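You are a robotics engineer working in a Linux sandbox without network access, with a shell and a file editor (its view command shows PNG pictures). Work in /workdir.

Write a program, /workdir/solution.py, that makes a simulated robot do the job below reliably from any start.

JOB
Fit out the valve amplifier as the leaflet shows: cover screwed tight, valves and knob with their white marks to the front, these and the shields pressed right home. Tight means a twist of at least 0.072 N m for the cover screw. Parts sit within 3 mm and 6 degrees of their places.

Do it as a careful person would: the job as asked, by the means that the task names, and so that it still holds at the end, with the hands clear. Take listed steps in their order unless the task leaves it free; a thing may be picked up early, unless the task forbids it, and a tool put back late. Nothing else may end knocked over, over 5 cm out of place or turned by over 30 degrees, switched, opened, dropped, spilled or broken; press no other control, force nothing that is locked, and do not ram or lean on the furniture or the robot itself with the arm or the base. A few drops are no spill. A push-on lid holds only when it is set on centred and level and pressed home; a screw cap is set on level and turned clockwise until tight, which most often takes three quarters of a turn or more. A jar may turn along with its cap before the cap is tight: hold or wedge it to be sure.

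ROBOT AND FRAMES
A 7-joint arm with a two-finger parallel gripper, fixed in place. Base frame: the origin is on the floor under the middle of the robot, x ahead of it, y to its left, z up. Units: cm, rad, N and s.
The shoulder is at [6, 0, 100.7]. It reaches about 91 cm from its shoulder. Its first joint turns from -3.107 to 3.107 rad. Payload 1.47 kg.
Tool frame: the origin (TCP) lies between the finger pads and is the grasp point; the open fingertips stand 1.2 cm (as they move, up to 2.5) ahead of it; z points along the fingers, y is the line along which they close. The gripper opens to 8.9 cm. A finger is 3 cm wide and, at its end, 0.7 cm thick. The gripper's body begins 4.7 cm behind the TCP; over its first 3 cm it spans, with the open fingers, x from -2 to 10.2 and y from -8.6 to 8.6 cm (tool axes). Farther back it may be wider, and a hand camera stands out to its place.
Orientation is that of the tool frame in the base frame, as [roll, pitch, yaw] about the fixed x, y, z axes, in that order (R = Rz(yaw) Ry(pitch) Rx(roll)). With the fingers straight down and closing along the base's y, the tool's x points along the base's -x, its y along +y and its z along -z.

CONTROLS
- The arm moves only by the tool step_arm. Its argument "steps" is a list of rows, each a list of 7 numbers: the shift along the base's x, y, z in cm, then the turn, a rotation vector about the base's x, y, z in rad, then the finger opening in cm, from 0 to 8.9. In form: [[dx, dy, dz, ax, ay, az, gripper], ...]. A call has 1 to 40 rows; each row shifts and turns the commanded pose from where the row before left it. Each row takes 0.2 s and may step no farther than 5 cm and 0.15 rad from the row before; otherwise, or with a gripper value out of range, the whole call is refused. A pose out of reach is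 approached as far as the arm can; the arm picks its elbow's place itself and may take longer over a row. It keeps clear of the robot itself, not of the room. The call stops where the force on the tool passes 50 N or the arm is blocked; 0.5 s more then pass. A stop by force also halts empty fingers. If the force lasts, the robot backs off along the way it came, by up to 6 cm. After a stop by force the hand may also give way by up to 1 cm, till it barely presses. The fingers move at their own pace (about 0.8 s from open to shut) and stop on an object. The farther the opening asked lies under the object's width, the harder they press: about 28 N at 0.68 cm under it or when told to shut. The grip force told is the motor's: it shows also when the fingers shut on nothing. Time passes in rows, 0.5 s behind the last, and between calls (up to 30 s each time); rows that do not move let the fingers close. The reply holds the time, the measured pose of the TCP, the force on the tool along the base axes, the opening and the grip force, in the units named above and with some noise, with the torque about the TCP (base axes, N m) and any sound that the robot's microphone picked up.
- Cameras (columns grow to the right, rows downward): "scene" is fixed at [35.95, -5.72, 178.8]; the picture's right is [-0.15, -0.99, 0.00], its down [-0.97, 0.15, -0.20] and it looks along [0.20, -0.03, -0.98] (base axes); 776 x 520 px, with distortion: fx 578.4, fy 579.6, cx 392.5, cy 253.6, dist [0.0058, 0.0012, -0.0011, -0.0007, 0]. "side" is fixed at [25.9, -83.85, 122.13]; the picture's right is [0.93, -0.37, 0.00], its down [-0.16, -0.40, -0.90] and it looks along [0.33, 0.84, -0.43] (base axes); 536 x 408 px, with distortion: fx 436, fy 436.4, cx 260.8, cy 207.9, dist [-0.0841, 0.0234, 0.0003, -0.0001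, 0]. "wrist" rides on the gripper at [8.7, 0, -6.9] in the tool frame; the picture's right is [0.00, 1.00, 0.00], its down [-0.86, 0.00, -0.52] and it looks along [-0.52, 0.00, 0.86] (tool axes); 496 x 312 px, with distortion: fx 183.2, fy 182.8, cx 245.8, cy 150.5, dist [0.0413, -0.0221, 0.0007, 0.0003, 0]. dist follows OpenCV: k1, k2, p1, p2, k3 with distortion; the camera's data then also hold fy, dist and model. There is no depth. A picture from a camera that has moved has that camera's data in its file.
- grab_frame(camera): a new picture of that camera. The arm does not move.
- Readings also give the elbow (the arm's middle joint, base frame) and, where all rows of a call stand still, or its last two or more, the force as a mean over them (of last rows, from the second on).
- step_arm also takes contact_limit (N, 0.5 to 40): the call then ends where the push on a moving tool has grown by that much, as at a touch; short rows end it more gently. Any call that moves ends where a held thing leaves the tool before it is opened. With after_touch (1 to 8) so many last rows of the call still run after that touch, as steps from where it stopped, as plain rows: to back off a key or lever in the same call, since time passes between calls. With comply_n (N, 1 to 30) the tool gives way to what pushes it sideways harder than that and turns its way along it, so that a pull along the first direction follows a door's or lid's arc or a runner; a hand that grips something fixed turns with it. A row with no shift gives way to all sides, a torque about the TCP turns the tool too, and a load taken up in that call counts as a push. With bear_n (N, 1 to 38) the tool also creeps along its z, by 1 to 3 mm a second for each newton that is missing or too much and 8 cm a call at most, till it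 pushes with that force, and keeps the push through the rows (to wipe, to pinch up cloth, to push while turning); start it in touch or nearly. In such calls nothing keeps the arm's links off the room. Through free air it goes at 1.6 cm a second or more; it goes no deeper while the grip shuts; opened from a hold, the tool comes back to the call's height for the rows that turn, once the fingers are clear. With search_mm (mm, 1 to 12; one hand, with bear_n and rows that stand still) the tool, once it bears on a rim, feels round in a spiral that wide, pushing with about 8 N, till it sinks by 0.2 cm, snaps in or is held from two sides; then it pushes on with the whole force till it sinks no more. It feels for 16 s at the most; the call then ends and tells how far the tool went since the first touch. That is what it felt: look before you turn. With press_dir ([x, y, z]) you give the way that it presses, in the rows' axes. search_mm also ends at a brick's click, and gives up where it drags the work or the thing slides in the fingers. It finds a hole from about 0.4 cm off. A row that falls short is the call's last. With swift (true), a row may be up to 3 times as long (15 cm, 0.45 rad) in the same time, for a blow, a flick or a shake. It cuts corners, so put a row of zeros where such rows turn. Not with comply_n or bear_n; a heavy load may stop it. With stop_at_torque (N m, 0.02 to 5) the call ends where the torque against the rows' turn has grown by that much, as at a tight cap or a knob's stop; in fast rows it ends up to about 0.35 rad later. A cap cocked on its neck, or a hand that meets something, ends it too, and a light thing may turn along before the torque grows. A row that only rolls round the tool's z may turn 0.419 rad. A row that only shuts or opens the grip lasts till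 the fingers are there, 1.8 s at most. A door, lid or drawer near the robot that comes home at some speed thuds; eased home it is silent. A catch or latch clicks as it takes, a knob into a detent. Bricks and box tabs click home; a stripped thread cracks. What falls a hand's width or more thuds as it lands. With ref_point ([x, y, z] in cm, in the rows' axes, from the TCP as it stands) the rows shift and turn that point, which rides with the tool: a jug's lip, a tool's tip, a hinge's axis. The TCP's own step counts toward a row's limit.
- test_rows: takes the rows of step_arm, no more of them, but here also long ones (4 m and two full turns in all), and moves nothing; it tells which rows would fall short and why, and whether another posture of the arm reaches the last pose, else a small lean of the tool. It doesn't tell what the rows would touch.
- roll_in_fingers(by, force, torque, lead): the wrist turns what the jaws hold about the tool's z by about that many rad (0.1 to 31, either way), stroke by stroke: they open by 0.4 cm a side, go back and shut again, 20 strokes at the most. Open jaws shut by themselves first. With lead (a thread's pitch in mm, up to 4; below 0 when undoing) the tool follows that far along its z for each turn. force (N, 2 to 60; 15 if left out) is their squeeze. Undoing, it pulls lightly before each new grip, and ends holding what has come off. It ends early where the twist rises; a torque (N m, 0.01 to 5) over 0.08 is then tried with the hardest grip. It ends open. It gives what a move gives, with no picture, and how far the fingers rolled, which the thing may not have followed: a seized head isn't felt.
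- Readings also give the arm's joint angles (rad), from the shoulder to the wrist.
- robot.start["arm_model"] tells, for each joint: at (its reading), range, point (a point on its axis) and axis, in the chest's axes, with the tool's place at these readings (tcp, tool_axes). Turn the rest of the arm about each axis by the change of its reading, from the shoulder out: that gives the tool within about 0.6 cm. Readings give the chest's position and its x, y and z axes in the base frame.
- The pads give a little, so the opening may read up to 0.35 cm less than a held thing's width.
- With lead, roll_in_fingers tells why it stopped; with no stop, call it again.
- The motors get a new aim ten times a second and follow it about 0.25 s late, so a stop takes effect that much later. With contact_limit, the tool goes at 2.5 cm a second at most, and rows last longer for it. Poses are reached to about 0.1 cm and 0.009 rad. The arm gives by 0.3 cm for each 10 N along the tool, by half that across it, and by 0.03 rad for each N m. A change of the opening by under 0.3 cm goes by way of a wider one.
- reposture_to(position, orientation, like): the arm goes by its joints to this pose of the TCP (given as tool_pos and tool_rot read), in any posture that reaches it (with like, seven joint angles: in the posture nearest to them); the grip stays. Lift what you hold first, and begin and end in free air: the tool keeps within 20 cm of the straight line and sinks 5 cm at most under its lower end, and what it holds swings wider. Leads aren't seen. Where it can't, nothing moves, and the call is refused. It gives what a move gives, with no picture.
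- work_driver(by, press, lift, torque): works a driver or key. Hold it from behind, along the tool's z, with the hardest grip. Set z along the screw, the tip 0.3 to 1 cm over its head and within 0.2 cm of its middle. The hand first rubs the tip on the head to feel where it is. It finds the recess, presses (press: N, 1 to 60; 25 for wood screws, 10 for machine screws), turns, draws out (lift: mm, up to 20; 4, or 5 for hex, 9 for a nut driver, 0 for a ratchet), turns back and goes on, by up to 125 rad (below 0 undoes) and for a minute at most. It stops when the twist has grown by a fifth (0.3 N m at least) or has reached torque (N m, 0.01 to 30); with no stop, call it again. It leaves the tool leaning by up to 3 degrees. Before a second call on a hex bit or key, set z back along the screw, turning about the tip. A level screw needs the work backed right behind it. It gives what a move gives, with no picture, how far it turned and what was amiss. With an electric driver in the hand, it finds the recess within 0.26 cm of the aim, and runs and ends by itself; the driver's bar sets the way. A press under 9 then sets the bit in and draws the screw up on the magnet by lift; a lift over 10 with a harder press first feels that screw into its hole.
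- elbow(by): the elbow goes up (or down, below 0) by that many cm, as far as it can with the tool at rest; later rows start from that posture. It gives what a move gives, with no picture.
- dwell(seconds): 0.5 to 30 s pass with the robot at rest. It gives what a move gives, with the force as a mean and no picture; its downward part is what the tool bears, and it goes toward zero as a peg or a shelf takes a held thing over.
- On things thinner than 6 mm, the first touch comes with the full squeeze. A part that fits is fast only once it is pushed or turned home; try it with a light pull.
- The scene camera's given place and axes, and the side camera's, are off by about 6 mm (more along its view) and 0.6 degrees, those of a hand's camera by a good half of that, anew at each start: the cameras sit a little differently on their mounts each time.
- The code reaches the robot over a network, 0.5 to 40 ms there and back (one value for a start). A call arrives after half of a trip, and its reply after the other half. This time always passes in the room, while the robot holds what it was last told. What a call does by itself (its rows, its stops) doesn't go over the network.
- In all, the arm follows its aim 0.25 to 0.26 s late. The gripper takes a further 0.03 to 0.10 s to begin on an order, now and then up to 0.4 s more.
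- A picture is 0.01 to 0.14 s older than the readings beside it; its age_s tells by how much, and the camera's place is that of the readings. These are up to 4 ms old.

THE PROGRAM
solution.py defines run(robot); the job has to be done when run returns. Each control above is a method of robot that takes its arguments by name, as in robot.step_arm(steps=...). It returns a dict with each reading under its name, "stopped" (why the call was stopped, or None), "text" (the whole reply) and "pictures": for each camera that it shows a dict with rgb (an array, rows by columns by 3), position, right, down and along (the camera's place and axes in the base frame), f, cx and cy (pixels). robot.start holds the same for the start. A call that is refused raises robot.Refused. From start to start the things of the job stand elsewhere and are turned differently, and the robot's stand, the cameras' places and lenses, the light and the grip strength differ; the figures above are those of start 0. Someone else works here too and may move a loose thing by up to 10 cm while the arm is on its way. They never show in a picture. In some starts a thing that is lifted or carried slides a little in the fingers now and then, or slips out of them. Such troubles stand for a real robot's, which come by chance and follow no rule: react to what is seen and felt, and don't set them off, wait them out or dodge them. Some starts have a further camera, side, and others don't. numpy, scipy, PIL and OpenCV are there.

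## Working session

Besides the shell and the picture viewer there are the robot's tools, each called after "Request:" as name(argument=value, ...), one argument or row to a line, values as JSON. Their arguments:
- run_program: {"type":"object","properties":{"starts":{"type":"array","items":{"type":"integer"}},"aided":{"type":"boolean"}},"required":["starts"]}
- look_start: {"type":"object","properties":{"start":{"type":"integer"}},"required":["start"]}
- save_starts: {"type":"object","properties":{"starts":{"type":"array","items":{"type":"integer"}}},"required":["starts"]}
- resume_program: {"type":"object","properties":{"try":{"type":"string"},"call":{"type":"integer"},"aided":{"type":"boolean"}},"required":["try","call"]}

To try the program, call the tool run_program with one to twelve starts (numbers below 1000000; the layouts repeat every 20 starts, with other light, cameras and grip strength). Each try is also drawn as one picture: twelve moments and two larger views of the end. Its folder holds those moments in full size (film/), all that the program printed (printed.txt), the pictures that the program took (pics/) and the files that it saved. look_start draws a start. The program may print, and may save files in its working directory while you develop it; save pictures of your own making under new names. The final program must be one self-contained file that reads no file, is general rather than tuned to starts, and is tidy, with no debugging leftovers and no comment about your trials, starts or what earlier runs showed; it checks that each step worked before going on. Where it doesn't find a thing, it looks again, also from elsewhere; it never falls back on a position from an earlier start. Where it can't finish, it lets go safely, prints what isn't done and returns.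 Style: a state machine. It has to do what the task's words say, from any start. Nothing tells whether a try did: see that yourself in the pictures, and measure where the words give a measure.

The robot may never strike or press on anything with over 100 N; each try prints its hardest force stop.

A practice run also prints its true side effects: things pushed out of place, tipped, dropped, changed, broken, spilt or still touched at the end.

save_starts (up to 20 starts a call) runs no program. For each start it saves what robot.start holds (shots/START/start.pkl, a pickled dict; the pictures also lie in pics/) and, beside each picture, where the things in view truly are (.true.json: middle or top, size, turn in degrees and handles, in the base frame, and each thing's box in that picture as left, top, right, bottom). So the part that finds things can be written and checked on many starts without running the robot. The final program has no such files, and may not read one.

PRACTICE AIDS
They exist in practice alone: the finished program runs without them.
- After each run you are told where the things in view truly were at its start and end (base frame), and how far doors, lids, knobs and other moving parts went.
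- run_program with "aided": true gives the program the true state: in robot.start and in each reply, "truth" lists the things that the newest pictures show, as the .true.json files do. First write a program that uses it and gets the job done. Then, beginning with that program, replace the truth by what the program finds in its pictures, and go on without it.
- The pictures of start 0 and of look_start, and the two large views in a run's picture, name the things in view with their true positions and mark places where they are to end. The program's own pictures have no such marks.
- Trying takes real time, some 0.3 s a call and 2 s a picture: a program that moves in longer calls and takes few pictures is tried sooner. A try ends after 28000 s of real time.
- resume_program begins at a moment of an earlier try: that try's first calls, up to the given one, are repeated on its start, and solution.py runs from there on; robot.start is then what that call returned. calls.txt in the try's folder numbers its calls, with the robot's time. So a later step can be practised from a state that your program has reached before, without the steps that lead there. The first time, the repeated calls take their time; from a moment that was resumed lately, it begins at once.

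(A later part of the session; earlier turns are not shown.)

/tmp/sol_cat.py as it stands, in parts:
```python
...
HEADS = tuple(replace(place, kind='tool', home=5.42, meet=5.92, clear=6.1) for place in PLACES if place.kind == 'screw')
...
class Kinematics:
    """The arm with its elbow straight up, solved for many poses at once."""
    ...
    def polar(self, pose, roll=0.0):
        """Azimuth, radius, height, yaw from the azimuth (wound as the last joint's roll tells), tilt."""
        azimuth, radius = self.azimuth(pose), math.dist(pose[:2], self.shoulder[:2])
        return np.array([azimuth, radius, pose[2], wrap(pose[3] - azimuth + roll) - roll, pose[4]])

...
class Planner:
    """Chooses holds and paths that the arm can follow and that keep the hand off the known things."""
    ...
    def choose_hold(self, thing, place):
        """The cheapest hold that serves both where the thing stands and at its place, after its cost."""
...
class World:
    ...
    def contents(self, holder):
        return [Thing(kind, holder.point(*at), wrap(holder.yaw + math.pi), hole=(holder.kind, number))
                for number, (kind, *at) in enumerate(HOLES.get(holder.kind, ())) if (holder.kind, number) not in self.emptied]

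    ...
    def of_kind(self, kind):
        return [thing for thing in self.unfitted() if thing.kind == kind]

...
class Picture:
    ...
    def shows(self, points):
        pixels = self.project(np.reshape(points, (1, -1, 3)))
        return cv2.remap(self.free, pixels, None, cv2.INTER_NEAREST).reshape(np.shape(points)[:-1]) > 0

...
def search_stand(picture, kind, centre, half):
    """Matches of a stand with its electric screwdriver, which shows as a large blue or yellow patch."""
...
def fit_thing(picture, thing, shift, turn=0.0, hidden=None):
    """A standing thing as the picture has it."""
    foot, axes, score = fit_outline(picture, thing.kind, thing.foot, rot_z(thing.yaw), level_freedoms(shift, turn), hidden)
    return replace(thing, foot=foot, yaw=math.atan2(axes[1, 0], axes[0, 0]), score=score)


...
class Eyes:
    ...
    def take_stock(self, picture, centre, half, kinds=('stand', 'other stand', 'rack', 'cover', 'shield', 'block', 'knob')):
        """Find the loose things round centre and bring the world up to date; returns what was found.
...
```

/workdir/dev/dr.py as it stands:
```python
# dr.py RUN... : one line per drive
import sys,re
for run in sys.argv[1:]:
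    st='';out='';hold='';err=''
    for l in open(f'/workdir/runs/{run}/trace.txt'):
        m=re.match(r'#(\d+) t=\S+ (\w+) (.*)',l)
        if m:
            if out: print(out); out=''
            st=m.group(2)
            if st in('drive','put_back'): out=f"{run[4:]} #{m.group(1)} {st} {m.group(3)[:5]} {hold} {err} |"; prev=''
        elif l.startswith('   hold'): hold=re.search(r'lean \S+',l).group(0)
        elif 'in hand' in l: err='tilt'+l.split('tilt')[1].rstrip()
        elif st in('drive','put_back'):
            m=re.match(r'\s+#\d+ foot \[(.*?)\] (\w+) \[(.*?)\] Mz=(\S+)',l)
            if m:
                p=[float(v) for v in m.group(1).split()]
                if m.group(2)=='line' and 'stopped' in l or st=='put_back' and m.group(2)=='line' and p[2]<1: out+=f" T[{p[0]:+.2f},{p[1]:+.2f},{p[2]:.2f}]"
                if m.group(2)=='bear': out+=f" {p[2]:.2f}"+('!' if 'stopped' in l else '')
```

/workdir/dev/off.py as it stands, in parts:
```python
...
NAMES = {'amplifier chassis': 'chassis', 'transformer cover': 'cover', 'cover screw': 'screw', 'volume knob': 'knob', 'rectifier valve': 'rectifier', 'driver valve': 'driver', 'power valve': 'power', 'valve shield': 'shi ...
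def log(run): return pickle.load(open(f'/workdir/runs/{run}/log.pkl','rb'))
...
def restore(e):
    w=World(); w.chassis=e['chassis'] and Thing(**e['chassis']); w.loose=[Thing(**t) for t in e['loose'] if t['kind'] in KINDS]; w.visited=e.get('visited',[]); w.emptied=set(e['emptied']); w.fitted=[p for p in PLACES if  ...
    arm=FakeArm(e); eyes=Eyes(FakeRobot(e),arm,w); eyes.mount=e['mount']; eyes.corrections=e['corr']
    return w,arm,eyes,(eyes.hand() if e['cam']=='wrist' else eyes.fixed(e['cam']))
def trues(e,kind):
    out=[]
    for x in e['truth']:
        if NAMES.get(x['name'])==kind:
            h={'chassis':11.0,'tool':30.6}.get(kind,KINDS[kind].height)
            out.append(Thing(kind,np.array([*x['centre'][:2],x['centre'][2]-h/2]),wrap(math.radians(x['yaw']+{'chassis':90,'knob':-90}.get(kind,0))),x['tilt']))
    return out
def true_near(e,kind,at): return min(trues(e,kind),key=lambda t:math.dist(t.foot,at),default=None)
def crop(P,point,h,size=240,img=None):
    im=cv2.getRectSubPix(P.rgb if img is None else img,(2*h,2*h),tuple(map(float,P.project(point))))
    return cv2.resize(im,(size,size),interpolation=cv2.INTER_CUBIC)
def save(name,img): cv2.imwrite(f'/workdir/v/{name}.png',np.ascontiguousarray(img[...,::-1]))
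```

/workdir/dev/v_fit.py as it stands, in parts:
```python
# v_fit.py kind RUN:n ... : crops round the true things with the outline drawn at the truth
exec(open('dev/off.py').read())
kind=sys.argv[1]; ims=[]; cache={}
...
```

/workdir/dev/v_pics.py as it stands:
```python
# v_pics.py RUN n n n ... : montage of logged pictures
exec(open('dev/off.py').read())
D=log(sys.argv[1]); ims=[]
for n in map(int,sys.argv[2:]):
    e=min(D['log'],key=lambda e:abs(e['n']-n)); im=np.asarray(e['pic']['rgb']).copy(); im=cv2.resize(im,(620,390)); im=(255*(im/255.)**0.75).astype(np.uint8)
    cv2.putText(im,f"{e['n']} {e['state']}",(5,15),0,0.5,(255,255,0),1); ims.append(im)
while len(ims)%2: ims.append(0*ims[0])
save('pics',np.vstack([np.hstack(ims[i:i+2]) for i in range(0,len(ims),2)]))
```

View /workdir/v/pics.png

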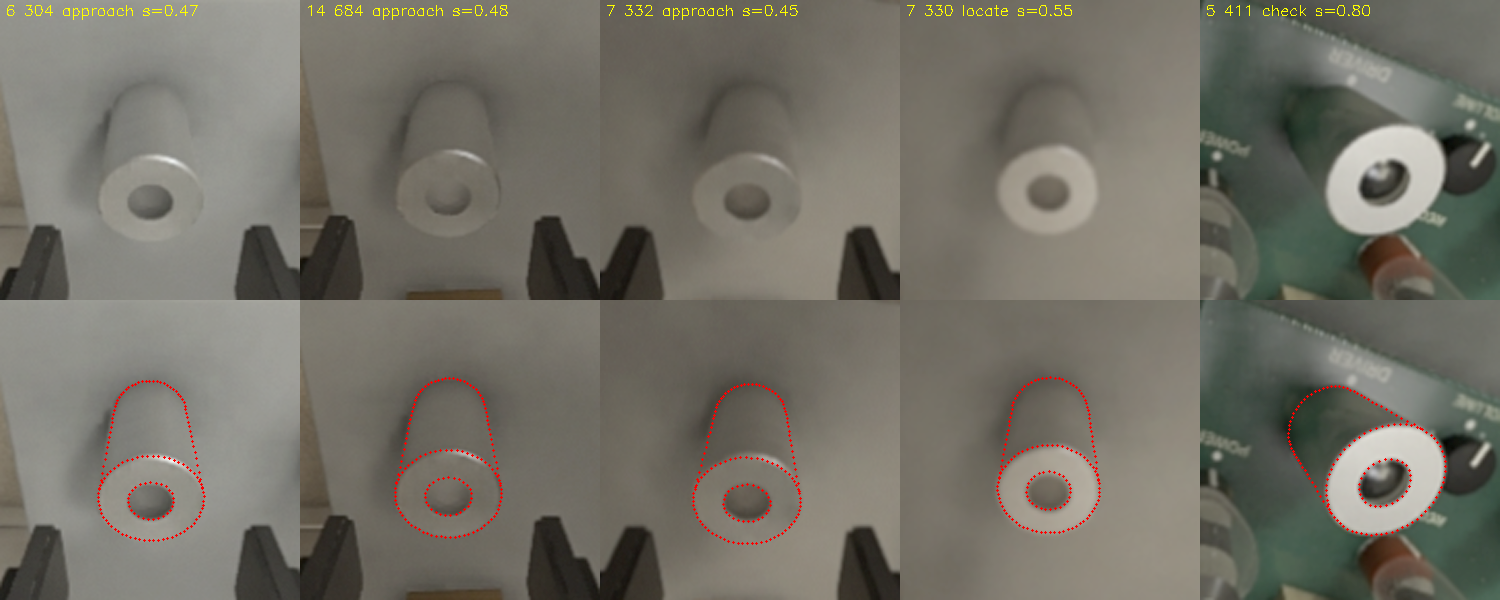

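```bash
cd /workdir; cat > dev/v_fallen.py <<'EOF'
exec(open('dev/off.py').read())
ims=[]
for run,kind,n0 in (('035_start3','shield',345),('036_start12','knob',358)):
    D=log(run); c=[]
    for e in D['log']:
        if e['n']<n0: continue
        for x in e['truth']:
            if NAMES.get(x['name'])==kind and x['tilt']>30:
                w,arm,eyes,P=restore(e); mid=np.array(x['centre']); d=math.dist(mid,P.place)/P.focal[0]
                if P.shows(mid) and all(math.dist(P.place,q[3])>3 for q in c): c.append((d,e['n'],(255*(crop(P,mid,int((8 if kind=='shield' else 4)/d),250)/255.)**0.75).astype(np.uint8),P.place)); last=x
    print({k:v for k,v in last.items()})
    c.sort(key=lambda q:q[0]); row=[q[2] for q in c[:6]]
    for q in c[:6]: cv2.putText(q[2],f"{q[1]} {q[0]*10:.1f}mm/px",(5,15),0,0.5,(255,255,0),1)
    while len(row)<6: row.append(0*row[0])
    ims.append(np.hstack(row))
save('pics',np.vstack(ims))
EOF
python3 dev/v_fallen.py
```

```text
{'name': 'valve shield', 'centre': [54.0, -27.0, 75.1], 'size': [4.2, 4.2, 8.1], 'yaw': 7.0, 'tilt': 90, 'foot_top_z': [72.6, 77.6]}
{'name': 'volume knob', 'centre': [65.4, -24.4, 73.9], 'size': [2.8, 2.8, 1.8], 'yaw': 92.0, 'tilt': 180, 'foot_top_z': [73.0, 74.8]}
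```

View /workdir/v/pics.png

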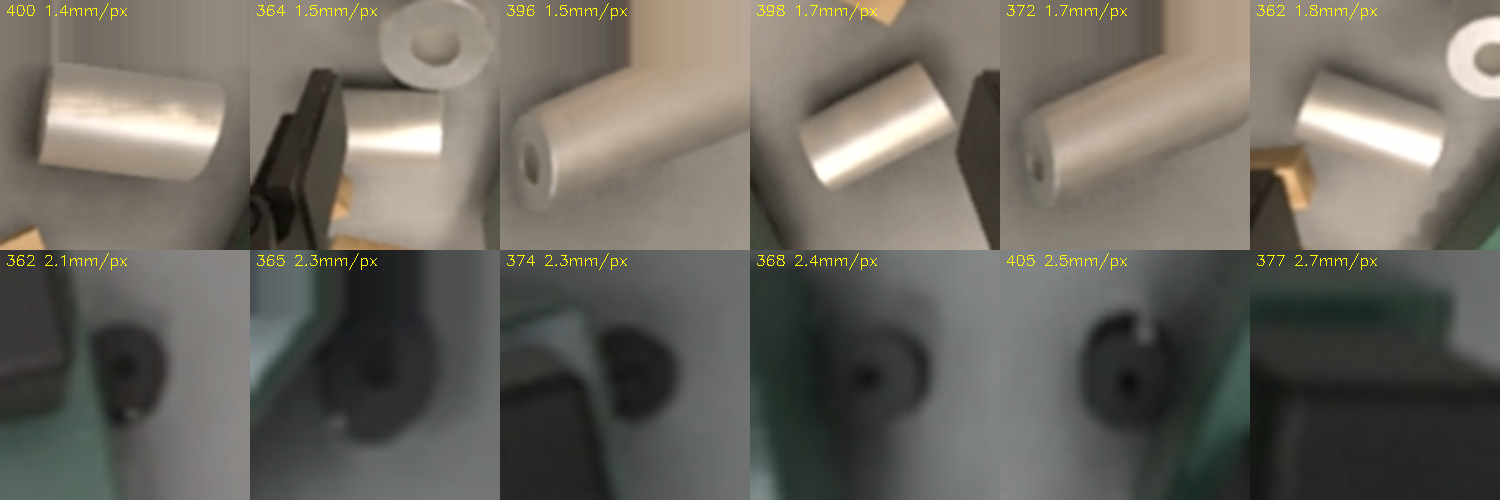

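```bash
cd /workdir; cat > dev/t_far2.py <<'EOF'
exec(open('dev/off.py').read())
for run in ('036_start10','036_start9'):
  D=log(run); K=Kinematics(D['start'])
  for e in [e for e in D['log'] if e['state']=='locate' and e['step'][0]=='tighten'][:7]:
    w,arm,eyes,P=restore(e); t=min(trues(e,'tool'),key=lambda t:t.foot[1],default=None); aim=w.of_kind('tool')[0]
    fresh=eyes.take_stock(P,aim.foot,17.0); st=[f for f in fresh if f.kind=='stand']
    print(run,e['n'],'cam',P.place,'true',t and (t.foot,round(math.degrees(t.yaw))),'aim',aim.foot,'stand',[(s.foot,round(math.degrees(s.yaw)),round(s.score,2)) for s in st])
    if st:
        o=w.contents(st[0])[0]; f=fit_thing(P,o,0.35,0.1); print('    part',f.foot,round(math.degrees(f.yaw)),round(f.score,2),Planner(K,w).choose_hold(f,HEADS[0])[0])
EOF
python3 dev/t_far2.py; python3 dev/v_pics.py 036_start9 78 80 82 104
```

```text
036_start10 82 cam [ 61.38   9.1  115.4 ] true (array([ 87. , -29.8,  73.6]), -93) aim [ 87.04 -30.05  73.6 ] stand [(array([ 87.29, -30.05,  73.  ]), 76, 0.63)]
    part [ 87.2  -29.98  73.6 ] -105 0.74 inf
036_start10 86 cam [ 61.55   9.13 115.68] true (array([ 87. , -29.8,  73.6]), -93) aim [ 87.29 -30.05  73.6 ] stand [(array([ 87.2 , -29.99,  73.  ]), 76, 0.62)]
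    part [ 87.22 -30.27  73.6 ] -104 0.76 inf
036_start10 93 cam [ 61.33   9.07 115.49] true (array([ 87. , -29.8,  73.6]), -93) aim [ 87.04 -30.05  73.6 ] stand [(array([ 87.3 , -29.96,  73.  ]), 76, 0.63)]
    part [ 87.21 -30.1   73.6 ] -104 0.74 inf
036_start10 97 cam [ 61.51   9.17 115.66] true (array([ 87. , -29.8,  73.6]), -93) aim [ 87.3  -29.96  73.6 ] stand [(array([ 87.3 , -30.08,  73.  ]), 77, 0.63)]
    part [ 87.24 -30.2   73.6 ] -103 0.74 inf
036_start10 104 cam [ 61.21   9.23 115.4 ] true (array([ 87. , -29.8,  73.6]), -93) aim [ 87.03 -30.05  73.6 ] stand [(array([ 87.37, -29.97,  73.  ]), 76, 0.63)]
    part [ 87.31 -29.97  73.6 ] -104 0.73 inf
036_start10 109 cam [ 61.45   9.13 115.52] true (array([ 87. , -29.8,  73.6]), -93) aim [ 87.37 -29.97  73.6 ] stand [(array([ 87.31, -30.09,  73.  ]), 76, 0.63)]
    part [ 87.12 -30.02  73.6 ] -104 0.74 inf
036_start10 115 cam [ 61.31   9.2  115.74] true (array([ 87. , -29.8,  73.6]), -93) aim [ 87.01 -30.05  73.6 ] stand [(array([ 87.31, -30.06,  73.  ]), 77, 0.63)]
    part [ 87.06 -29.92  73.6 ] -103 0.75 inf
036_start9 78 cam [ 77.18 -34.48 111.81] true (array([ 81.3, -35.6,  73.6]), -101) aim [ 81.31 -35.68  73.55] stand []
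036_start9 80 cam [ 77.54 -34.41 111.79] true (array([ 81.3, -35.6,  73.6]), -101) aim [ 81.31 -35.68  73.55] stand []
036_start9 82 cam [ 77.53 -34.42 111.79] true (array([ 81.3, -35.6,  73.6]), -101) aim [ 81.31 -35.68  73.55] stand []
036_start9 84 cam [ 77.47 -34.49 111.79] true (array([ 81.3, -35.6,  73.6]), -101) aim [ 81.31 -35.68  73.55] stand []
036_start9 86 cam [ 77.47 -34.48 111.69] true (array([ 81.3, -35.6,  73.6]), -101) aim [ 81.31 -35.68  73.55] stand []
036_start9 90 cam [ 77.33 -34.49 111.72] true (array([ 81.3, -35.6,  73.6]), -101) aim [ 81.31 -35.68  73.55] stand []
036_start9 92 cam [ 77.51 -34.43 111.75] true (array([ 81.3, -35.6,  73.6]), -101) aim [ 81.31 -35.68  73.55] stand []
```

View /workdir/v/pics.png

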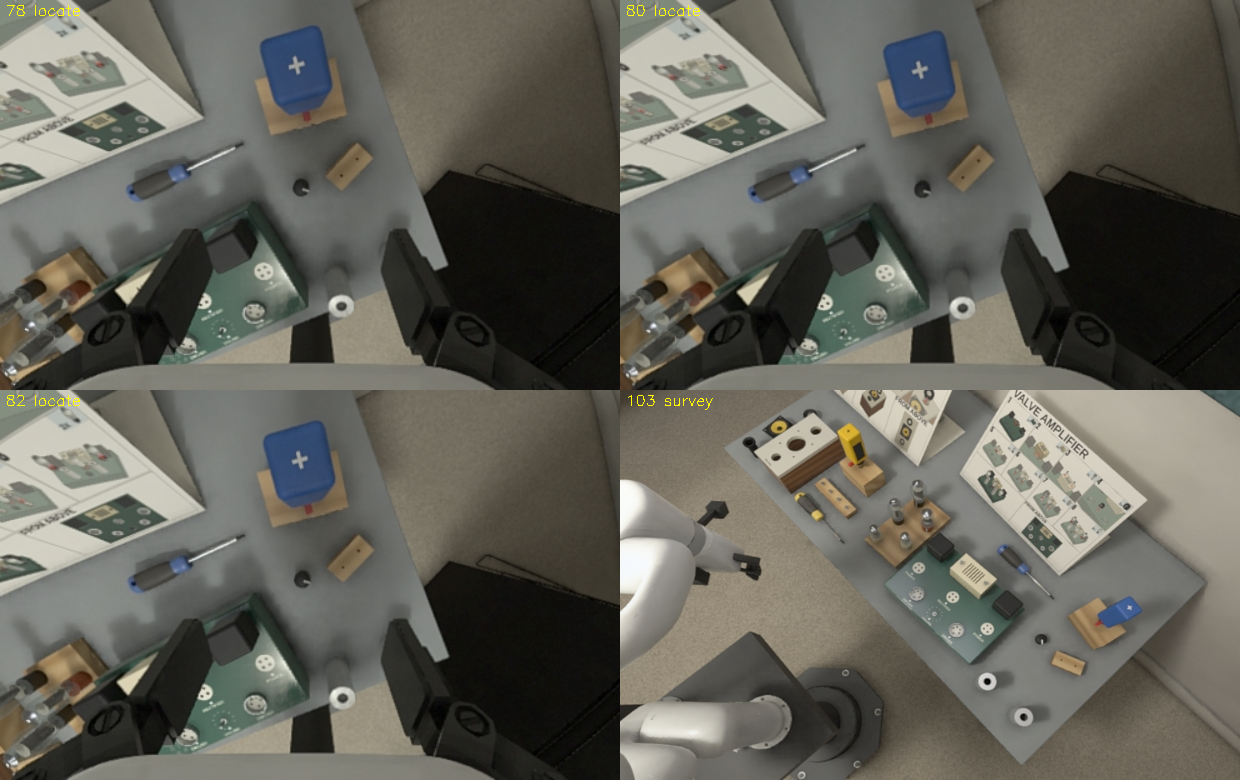

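```bash
cd /workdir; cat > dev/t_far3.py <<'EOF'
exec(open('dev/off.py').read())
for run in sorted(os.path.basename(p) for p in glob.glob('runs/03[56]_*')):
  D=log(run); K=Kinematics(D['start']); out=run
  for e in [e for e in D['log'] if e['state'] in('locate','approach') and e['step'][0]=='tighten'][:2]:
    w,arm,eyes,P=restore(e); t=min(trues(e,'tool'),key=lambda t:t.foot[1],default=None); s=true_near(e,'stand',t.foot)
    if e['state']=='locate': out+=f" r{K.polar(np.r_[t.foot,0,0])[1]:.0f} tool {math.degrees(t.yaw):.0f} stand {s and round(math.degrees(s.yaw))} cam {P.place-t.foot}"
    g=search_stand(P,'stand',np.r_[t.foot[:2],73.],17.)
    out+=f" | {e['state'][0]} guess {[round(x.score,2) for x in g]} fit {[round(fit_thing(P,x,0.8,0.1).score,2) for x in g]} tool {fit_thing(P,t,0.35,0.1).score:.2f}"
  print(out)
EOF
python3 dev/t_far3.py; python3 dev/v_pics.py 036_start10 82 91
```

```text
035_start0 r76 tool -113 stand -113 cam [-3.96  1.95 42.09] | l guess [0.57] fit [0.5] tool 0.82 r76 tool -113 stand -113 cam [-20.4   -2.84  37.94] | l guess [0.8] fit [0.55] tool 0.79
035_start10 r86 tool -93 stand None cam [-25.76  39.03  41.97] | l guess [0.78] fit [0.63] tool 0.78 r86 tool -93 stand None cam [-25.49  38.88  41.86] | l guess [0.78] fit [0.62] tool 0.78
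035_start11 r78 tool -82 stand -82 cam [-4.78  0.93 42.59] | l guess [0.59] fit [0.69] tool 0.82 | a guess [] fit [] tool 0.83
035_start13 r68 tool -130 stand -130 cam [ 1.17 -3.02 42.13] | l guess [0.57] fit [0.67] tool 0.84 | a guess [] fit [] tool 0.85
035_start2 r80 tool -86 stand -86 cam [-4.41  0.89 41.67] | l guess [0.55] fit [0.72] tool 0.85 | a guess [] fit [] tool 0.86
035_start3 r72 tool -102 stand -102 cam [ 3.76 -1.61 42.8 ] | l guess [] fit [] tool 0.82 | a guess [] fit [] tool 0.82
035_start4 r81 tool -73 stand -73 cam [-3.88  1.62 42.59] | l guess [0.57] fit [0.61] tool 0.81 | a guess [0.68] fit [0.52] tool 0.81
035_start8 r79 tool -99 stand -99 cam [-4.07  1.14 41.71] | l guess [0.52] fit [0.69] tool 0.84 | a guess [] fit [] tool 0.85
036_start1 r64 tool -91 stand -91 cam [ 2.74 -1.75 42.09] | l guess [] fit [] tool 0.82 | a guess [] fit [] tool 0.83
036_start10 r86 tool -93 stand None cam [-25.62  38.9   41.8 ] | l guess [0.77] fit [0.63] tool 0.78 r86 tool -93 stand None cam [-25.45  38.93  42.08] | l guess [0.77] fit [0.62] tool 0.78
036_start12 r81 tool -92 stand -92 cam [-4.06  2.36 42.06] | l guess [0.58] fit [0.65] tool 0.83 | a guess [0.54] fit [0.37] tool 0.83
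036_start14 r77 tool -76 stand -76 cam [-3.88  1.6  42.56] | l guess [0.57] fit [0.63] tool 0.83 | a guess [] fit [] tool 0.85
036_start15 r70 tool -105 stand -105 cam [ 2.66 -1.13 42.25] | l guess [] fit [] tool 0.83 | a guess [] fit [] tool 0.85
036_start16 r76 tool -102 stand -102 cam [-4.42  0.52 42.43] | l guess [0.55] fit [0.52] tool 0.84 | a guess [] fit [] tool 0.85
036_start17 r81 tool -123 stand -123 cam [-3.92  1.23 41.33] | l guess [0.54] fit [0.69] tool 0.85 | a guess [0.5] fit [0.38] tool 0.84
036_start18 r75 tool -91 stand -91 cam [-3.93  1.21 41.65] | l guess [0.52] fit [0.67] tool 0.83 r75 tool -91 stand -91 cam [-19.6   -6.38  38.15] | l guess [0.79] fit [0.47] tool 0.81
036_start5 r72 tool -87 stand -87 cam [ 3.31 -1.21 41.84] | l guess [0.47] fit [0.69] tool 0.83 | a guess [] fit [] tool 0.84
036_start6 r64 tool -77 stand -77 cam [ 3.48 -1.64 42.1 ] | l guess [0.47] fit [0.65] tool 0.82 | a guess [] fit [] tool 0.83
036_start7 r80 tool -98 stand -98 cam [-4.17  1.29 41.29] | l guess [0.51] fit [0.46] tool 0.82 r80 tool -98 stand -98 cam [-4.01  1.37 41.25] | l guess [0.5] fit [0.58] tool 0.83
036_start9 r83 tool -101 stand -101 cam [-4.12  1.12 38.21] | l guess [0.55] fit [0.41] tool 0.83 r83 tool -101 stand -101 cam [-3.76  1.19 38.19] | l guess [0.53] fit [0.43] tool 0.83
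```

View /workdir/v/pics.png

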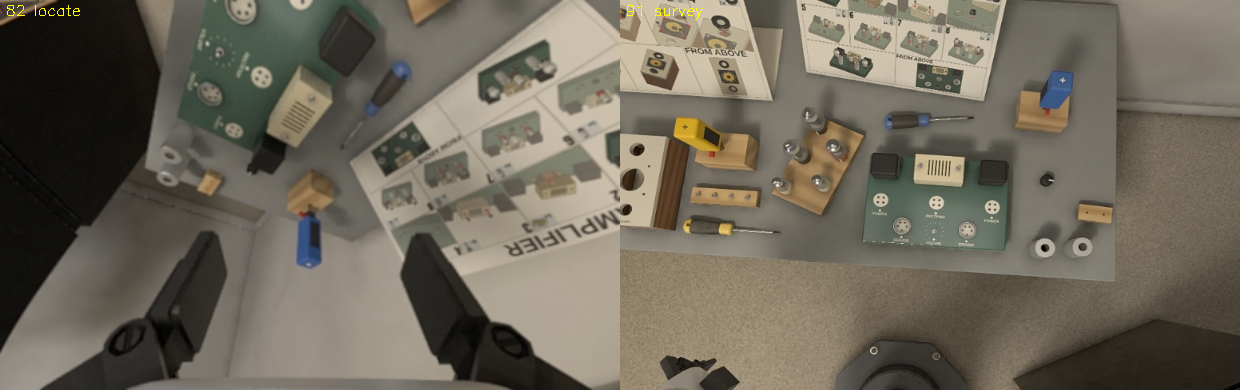

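```bash
cd /workdir; python3 dev/dr.py 036_start{1,5,6,7,9,12,14,15,16,17,18} | cut -c1-330; grep -v "^      #.* foot" runs/036_start14/trace.txt | awk '/locate right screw/{n++} n>=2' | head -48 | cut -c1-150
```

```text
start1 #105 drive right lean 20.0 tilt 0 | T[-0.13,-0.01,5.89] 5.65 5.40 5.30!
start1 #121 drive left  lean 20.0 tilt 0 | T[-0.00,-0.06,6.00] 5.66 5.44 5.30!
start1 #133 put_back screw lean 20.0 tilt 0 | T[+0.03,-0.01,0.01]
start5 #95 drive right lean 20.0 tilt 0 | T[+0.00,-0.02,6.03] 5.59 5.38 5.30!
start5 #109 drive left  lean 19.0 tilt 1 | T[-0.10,+0.03,5.71] 5.41 5.17 5.13!
start5 #120 put_back screw lean 19.0 tilt 1 | T[+0.09,+0.01,-0.15]
start6 #87 drive right lean 20.0 tilt 1 | T[-0.05,-0.01,5.94] 5.56 5.34 5.29!
start6 #104 drive left  lean 19.0 tilt 0 | T[+0.03,-0.01,5.59] 5.41 5.18 5.00!
start6 #114 put_back screw lean 19.0 tilt 0 | T[-0.18,+0.08,-0.28]
start7 #86 drive right lean 30.0 tilt 1 | T[+0.06,+0.00,6.09] 5.56 5.32 5.30!
start7 #99 drive left  lean 30.9 tilt 1 | T[-0.13,-0.10,6.01] 5.69 5.45 5.33!
start7 #110 put_back screw lean 30.9 tilt 1 | T[+0.05,-0.04,6.46] T[-0.20,+0.08,0.06]
start9 #115 drive right lean 35.0 tilt 0 | T[+0.05,-0.01,6.03] 5.70 5.47 5.30!
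start9 #127 drive left  lean 36.2 tilt 1 | T[+0.04,+0.04,6.10] 5.67 5.43 5.30!
start9 #141 put_back screw lean 36.2 tilt 1 | T[+0.08,-0.10,-0.03]
start12 #103 drive right lean 35.0 tilt 0 | T[-0.13,-0.15,5.86] 5.65 5.43 5.29!
start12 #117 drive left  lean 35.0 tilt 0 | T[-0.08,-0.09,5.87] 5.66 5.42 5.29!
start12 #130 put_back screw lean 35.0 tilt 0 | T[-0.08,-0.08,5.40] T[+0.15,+0.05,5.37] T[-0.15,+0.09,5.39] T[+0.41,-0.19,6.39] T[-0.30,-0.01,5.39] T[+0.21,-0.20,6.62] T[+0.47,+0.12,6.62] T[+0.17,+0.24,6.61] T[-0.36,+0.01,5.60] T[-0.35,-0.02,5.98]
start12 #176 put_back screw lean 35.0 tilt 0 | T[+0.02,+0.00,6.39] T[-0.16,-0.03,6.41] T[+0.34,+0.03,6.40] T[-0.47,+0.10,5.40] T[+0.12,-0.28,6.41] T[-0.03,+0.23,6.40] T[-0.42,-0.11,5.41] T[+0.31,+0.22,6.41] T[+0.45,-0.24,6.39] T[-0.25,-0.27,6.01]
start12 #221 put_back screw lean 35.0 tilt 0 | T[+0.01,+0.02,6.41] T[-0.36,+0.07,5.42] T[+0.24,-0.00,6.41] T[-0.32,-0.21,5.82] T[+0.03,-0.27,6.41] T[+0.03,+0.19,6.41] T[+0.51,+0.00,6.41] T[+0.36,-0.24,6.42] T[+0.26,+0.25,6.41] T[-0.30,+0.11,5.41]
start12 #267 put_back screw lean 35.0 tilt 0 | T[+0.09,-0.01,6.42] T[-0.30,+0.09,5.43] T[-0.23,-0.00,5.89] T[+0.38,-0.03,6.41] T[+0.14,+0.19,6.43] T[-0.22,-0.11,5.40] T[-0.10,-0.19,5.41] T[+0.08,-0.06,5.84] T[-0.14,+0.05,5.41] T[-0.50,-0.17,6.43]
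start12 #316 put_back screw lean 35.0 tilt 0 | T[+0.12,+0.01,0.01]
start14 #87 drive right lean 30.0 tilt 1 | T[-0.14,-0.07,5.91] 5.68 5.46 5.29!
start14 #99 drive left  lean 30.0 tilt 0 | T[+0.02,-0.08,5.88] 5.67 5.49 5.32!
start14 #108 put_back screw lean 30.0 tilt 0 | T[+0.07,-0.06,6.49] T[-0.20,-0.08,6.52] T[+0.31,+0.12,6.49] T[-0.04,+0.14,6.49] T[-0.44,-0.05,6.47] T[+0.41,-0.21,6.49] T[-0.01,-0.33,6.47] T[-0.24,+0.17,6.50] T[+0.21,+0.31,6.51] T[-0.30,-0.27,6.48]
start14 #161 put_back screw lean 30.0 tilt 0 | T[+0.11,-0.02,6.43] T[-0.32,-0.03,5.42] T[-0.28,+0.11,5.43] T[-0.17,-0.15,5.84] T[+0.23,+0.15,6.46] T[-0.12,+0.19,5.98] T[+0.38,-0.17,6.45] T[+0.59,+0.17,6.46] T[-0.03,-0.15,5.89] T[-0.36,-0.18,5.46]
start14 #213 put_back screw lean 30.0 tilt 0 | T[-0.00,+0.09,5.41] T[-0.06,+0.00,5.44] T[+0.19,-0.08,5.43] T[-0.39,-0.12,6.41] T[+0.18,+0.17,5.41] T[-0.16,-0.32,5.95] T[+0.27,-0.03,5.94] T[-0.27,+0.02,5.41] T[+0.44,+0.14,6.42] T[-0.13,+0.14,5.42]
start14 #261 put_back screw lean 30.0 tilt 0 | T[-0.14,-0.05,5.41] T[-0.08,-0.10,5.68] T[-0.09,+0.04,5.40] T[-0.01,+0.02,5.43] T[+0.08,+0.16,5.40] T[+0.20,-0.04,5.41] T[-0.41,-0.11,6.41] T[+0.41,+0.17,5.40] T[-0.27,+0.22,6.43] T[+0.06,-0.20,5.81]
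start14 #315 put_back screw lean 30.0 tilt 0 | T[+0.14,+0.01,5.40] T[-0.08,-0.12,5.82] T[-0.12,+0.07,5.38] T[-0.26,+0.05,5.39] T[+0.39,+0.17,6.39] T[-0.35,-0.09,5.39] T[+0.13,+0.31,6.42] T[+0.34,-0.17,6.38] T[-0.28,-0.14,5.42] T[-0.00,-0.26,5.88]
start14 #362 put_back screw lean 30.0 tilt 0 | T[-0.02,-0.06,6.41] T[+0.25,+0.01,6.40] T[-0.41,-0.07,5.41] T[+0.05,+0.25,6.41] T[-0.39,-0.02,5.41] T[-0.27,-0.21,5.40] T[-0.30,+0.02,5.40] T[+0.42,+0.18,6.42] T[+0.15,-0.24,6.41] T[-0.26,+0.13,5.41]
start14 #413 put_back screw lean 30.0 tilt 0 | T[-0.13,-0.00,5.41] T[-0.00,+0.09,5.41] T[+0.19,-0.07,5.97] T[+0.13,+0.15,5.42] T[-0.35,-0.15,6.43] T[+0.27,+0.12,5.40] T[+0.09,+0.00,5.44] T[+0.11,-0.20,5.41] T[-0.18,+0.11,5.87] T[+0.51,+0.02,6.40]
start14 #461 put_back screw lean 30.0 tilt 0 | T[+0.00,+0.06,0.01]
start15 #86 drive right lean 24.2 tilt 1 | T[-0.00,-0.09,5.59] 5.39 5.16 5.06!
start15 #103 drive left  lean 24.2 tilt 0 | T[-0.04,+0.04,5.75] 5.30 5.09 5.04!
start15 #119 put_back screw lean 24.2 tilt 0 | T[-0.09,+0.08,0.01]
start16 #104 drive right lean 25.0 tilt 1 | T[-0.12,-0.07,5.88] 5.61 5.39 5.31!
start16 #118 drive left  lean 25.0 tilt 0 | T[-0.03,-0.09,5.89] 5.67 5.47 5.30!
start16 #129 put_back screw lean 25.0 tilt 0 | T[+0.05,-0.16,0.01]
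start17 #80 drive right lean 35.0 tilt 0 | T[-0.11,-0.08,5.87] 5.67 5.45 5.30!
start17 #97 drive left  lean 36.3 tilt 1 | T[-0.02,+0.01,6.16] 5.91 5.54 5.38!
start17 #106 put_back screw lean 36.3 tilt 1 | T[-0.05,+0.02,5.85] T[+0.25,-0.23,6.41] T[-0.15,+0.13,-0.01]
start18 #93 drive right lean 24.2 tilt 1 | T[+0.05,-0.11,5.61] 5.37 5.11 5.04!
start18 #107 drive left  lean 24.2 tilt 1 | T[+0.13,-0.03,5.60] 5.40 5.17 5.02!
start18 #119 put_back screw lean 24.2 tilt 1 | T[-0.07,-0.05,-0.28]
#75 t=135.2 locate right screw
    tool [ 75.02 -34.85  73.58] s=0.83 err [-0.08 -0.05 -0.02] yaw 0.1 tilt 0
   hold [-8.16  0.   16.53] lean 30.0 spin -90.0
#77 t=138.2 approach right screw
    tool [ 74.98 -34.84  73.58] s=0.85 err [-0.12 -0.04 -0.02] yaw 0.3 tilt 0
#79 t=141.1 grasp right screw
   hold [-8.17 -0.   16.52] lean 30.0 spin -90.0
#85 t=152.0 carry right screw
   hold [-8.17 -0.   16.52] lean 30.0 spin -90.0
   in hand tool [ 60.37 -12.03  86.82] s=0.00 err [-0.03 -0.03  0.02] yaw -0.0 tilt 1
   fit chassis [53.79 -8.05 72.98] s=0.00 err [-0.01 -0.05 -0.02] yaw -0.1 tilt 0
#87 t=155.1 drive right screw
#97 t=179.1 carry left screw
   hold [-8.17 -0.   16.52] lean 30.0 spin -90.0
   in hand tool [60.45 -4.22 86.86] s=0.00 err [-0.05 -0.02 -0.04] yaw -0.2 tilt 0
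   fit chassis [53.79 -8.05 72.98] s=0.00 err [-0.01 -0.05 -0.02] yaw -0.1 tilt 0
#99 t=181.0 drive left screw
#108 t=203.6 put_back screwdriver
put_back: the screwdriver does not go back
#158 t=258.1 recover screwdriver
      #160 step_arm {} t=262.4 p=[73.34, -35.35, 108.72] F=[-0.1, -0.5, -3.1] gap=4.2 gf=26.9 ['out of reach, approached as far as the arm can: row 7 
#161 t=262.4 put_back screwdriver
put_back: the screwdriver does not go back
#210 t=325.3 recover screwdriver
      #212 step_arm {} t=329.6 p=[73.27, -35.37, 107.94] F=[0.0, -1.5, -3.4] gap=4.2 gf=26.7 ['out of reach, approached as far as the arm can: row 6 (
#213 t=329.6 put_back screwdriver
put_back: the screwdriver does not go back
#258 t=397.3 recover screwdriver
      #260 step_arm {} t=401.4 p=[73.55, -34.88, 106.49] F=[0.5, -0.5, -2.1] gap=4.2 gf=27.1 ['out of reach, approached as far as the arm can: row 5 (
#261 t=401.4 put_back screwdriver
put_back: the screwdriver does not go back
#312 t=471.3 recover screwdriver
      #314 step_arm {} t=475.0 p=[73.75, -35.44, 105.54] F=[0.1, -0.6, -3.2] gap=4.2 gf=27.1 ['out of reach, approached as far as the arm can: row 4 (
#315 t=475.0 put_back screwdriver
put_back: the screwdriver does not go back
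#359 t=540.1 recover screwdriver
      #361 step_arm {} t=544.2 p=[73.5, -35.37, 106.33] F=[-0.3, 0.4, -3.4] gap=4.2 gf=27.1 ['out of reach, approached as far as the arm can: row 5 (r
#362 t=544.2 put_back screwdriver
put_back: the screwdriver does not go back
#410 t=608.9 recover screwdriver
      #412 step_arm {} t=613.2 p=[73.59, -34.8, 107.06] F=[0.7, -0.3, -3.1] gap=4.2 gf=27.3 ['out of reach, approached as far as the arm can: row 6 (r
#413 t=613.2 put_back screwdriver
put_back: the screwdriver does not go back
#458 t=680.3 recover screwdriver
      #460 step_arm {} t=683.8 p=[74.23, -35.02, 105.66] F=[-0.3, 0.1, -3.5] gap=4.2 gf=26.6 ['out of reach, approached as far as the arm can: row 5 (
#461 t=683.8 put_back screwdriver
#470 t=707.3 locate knob
    knob [ 54.96 -27.9   72.98] s=0.81 err [-0.04  0.   -0.02] yaw -0.8 tilt 0
```

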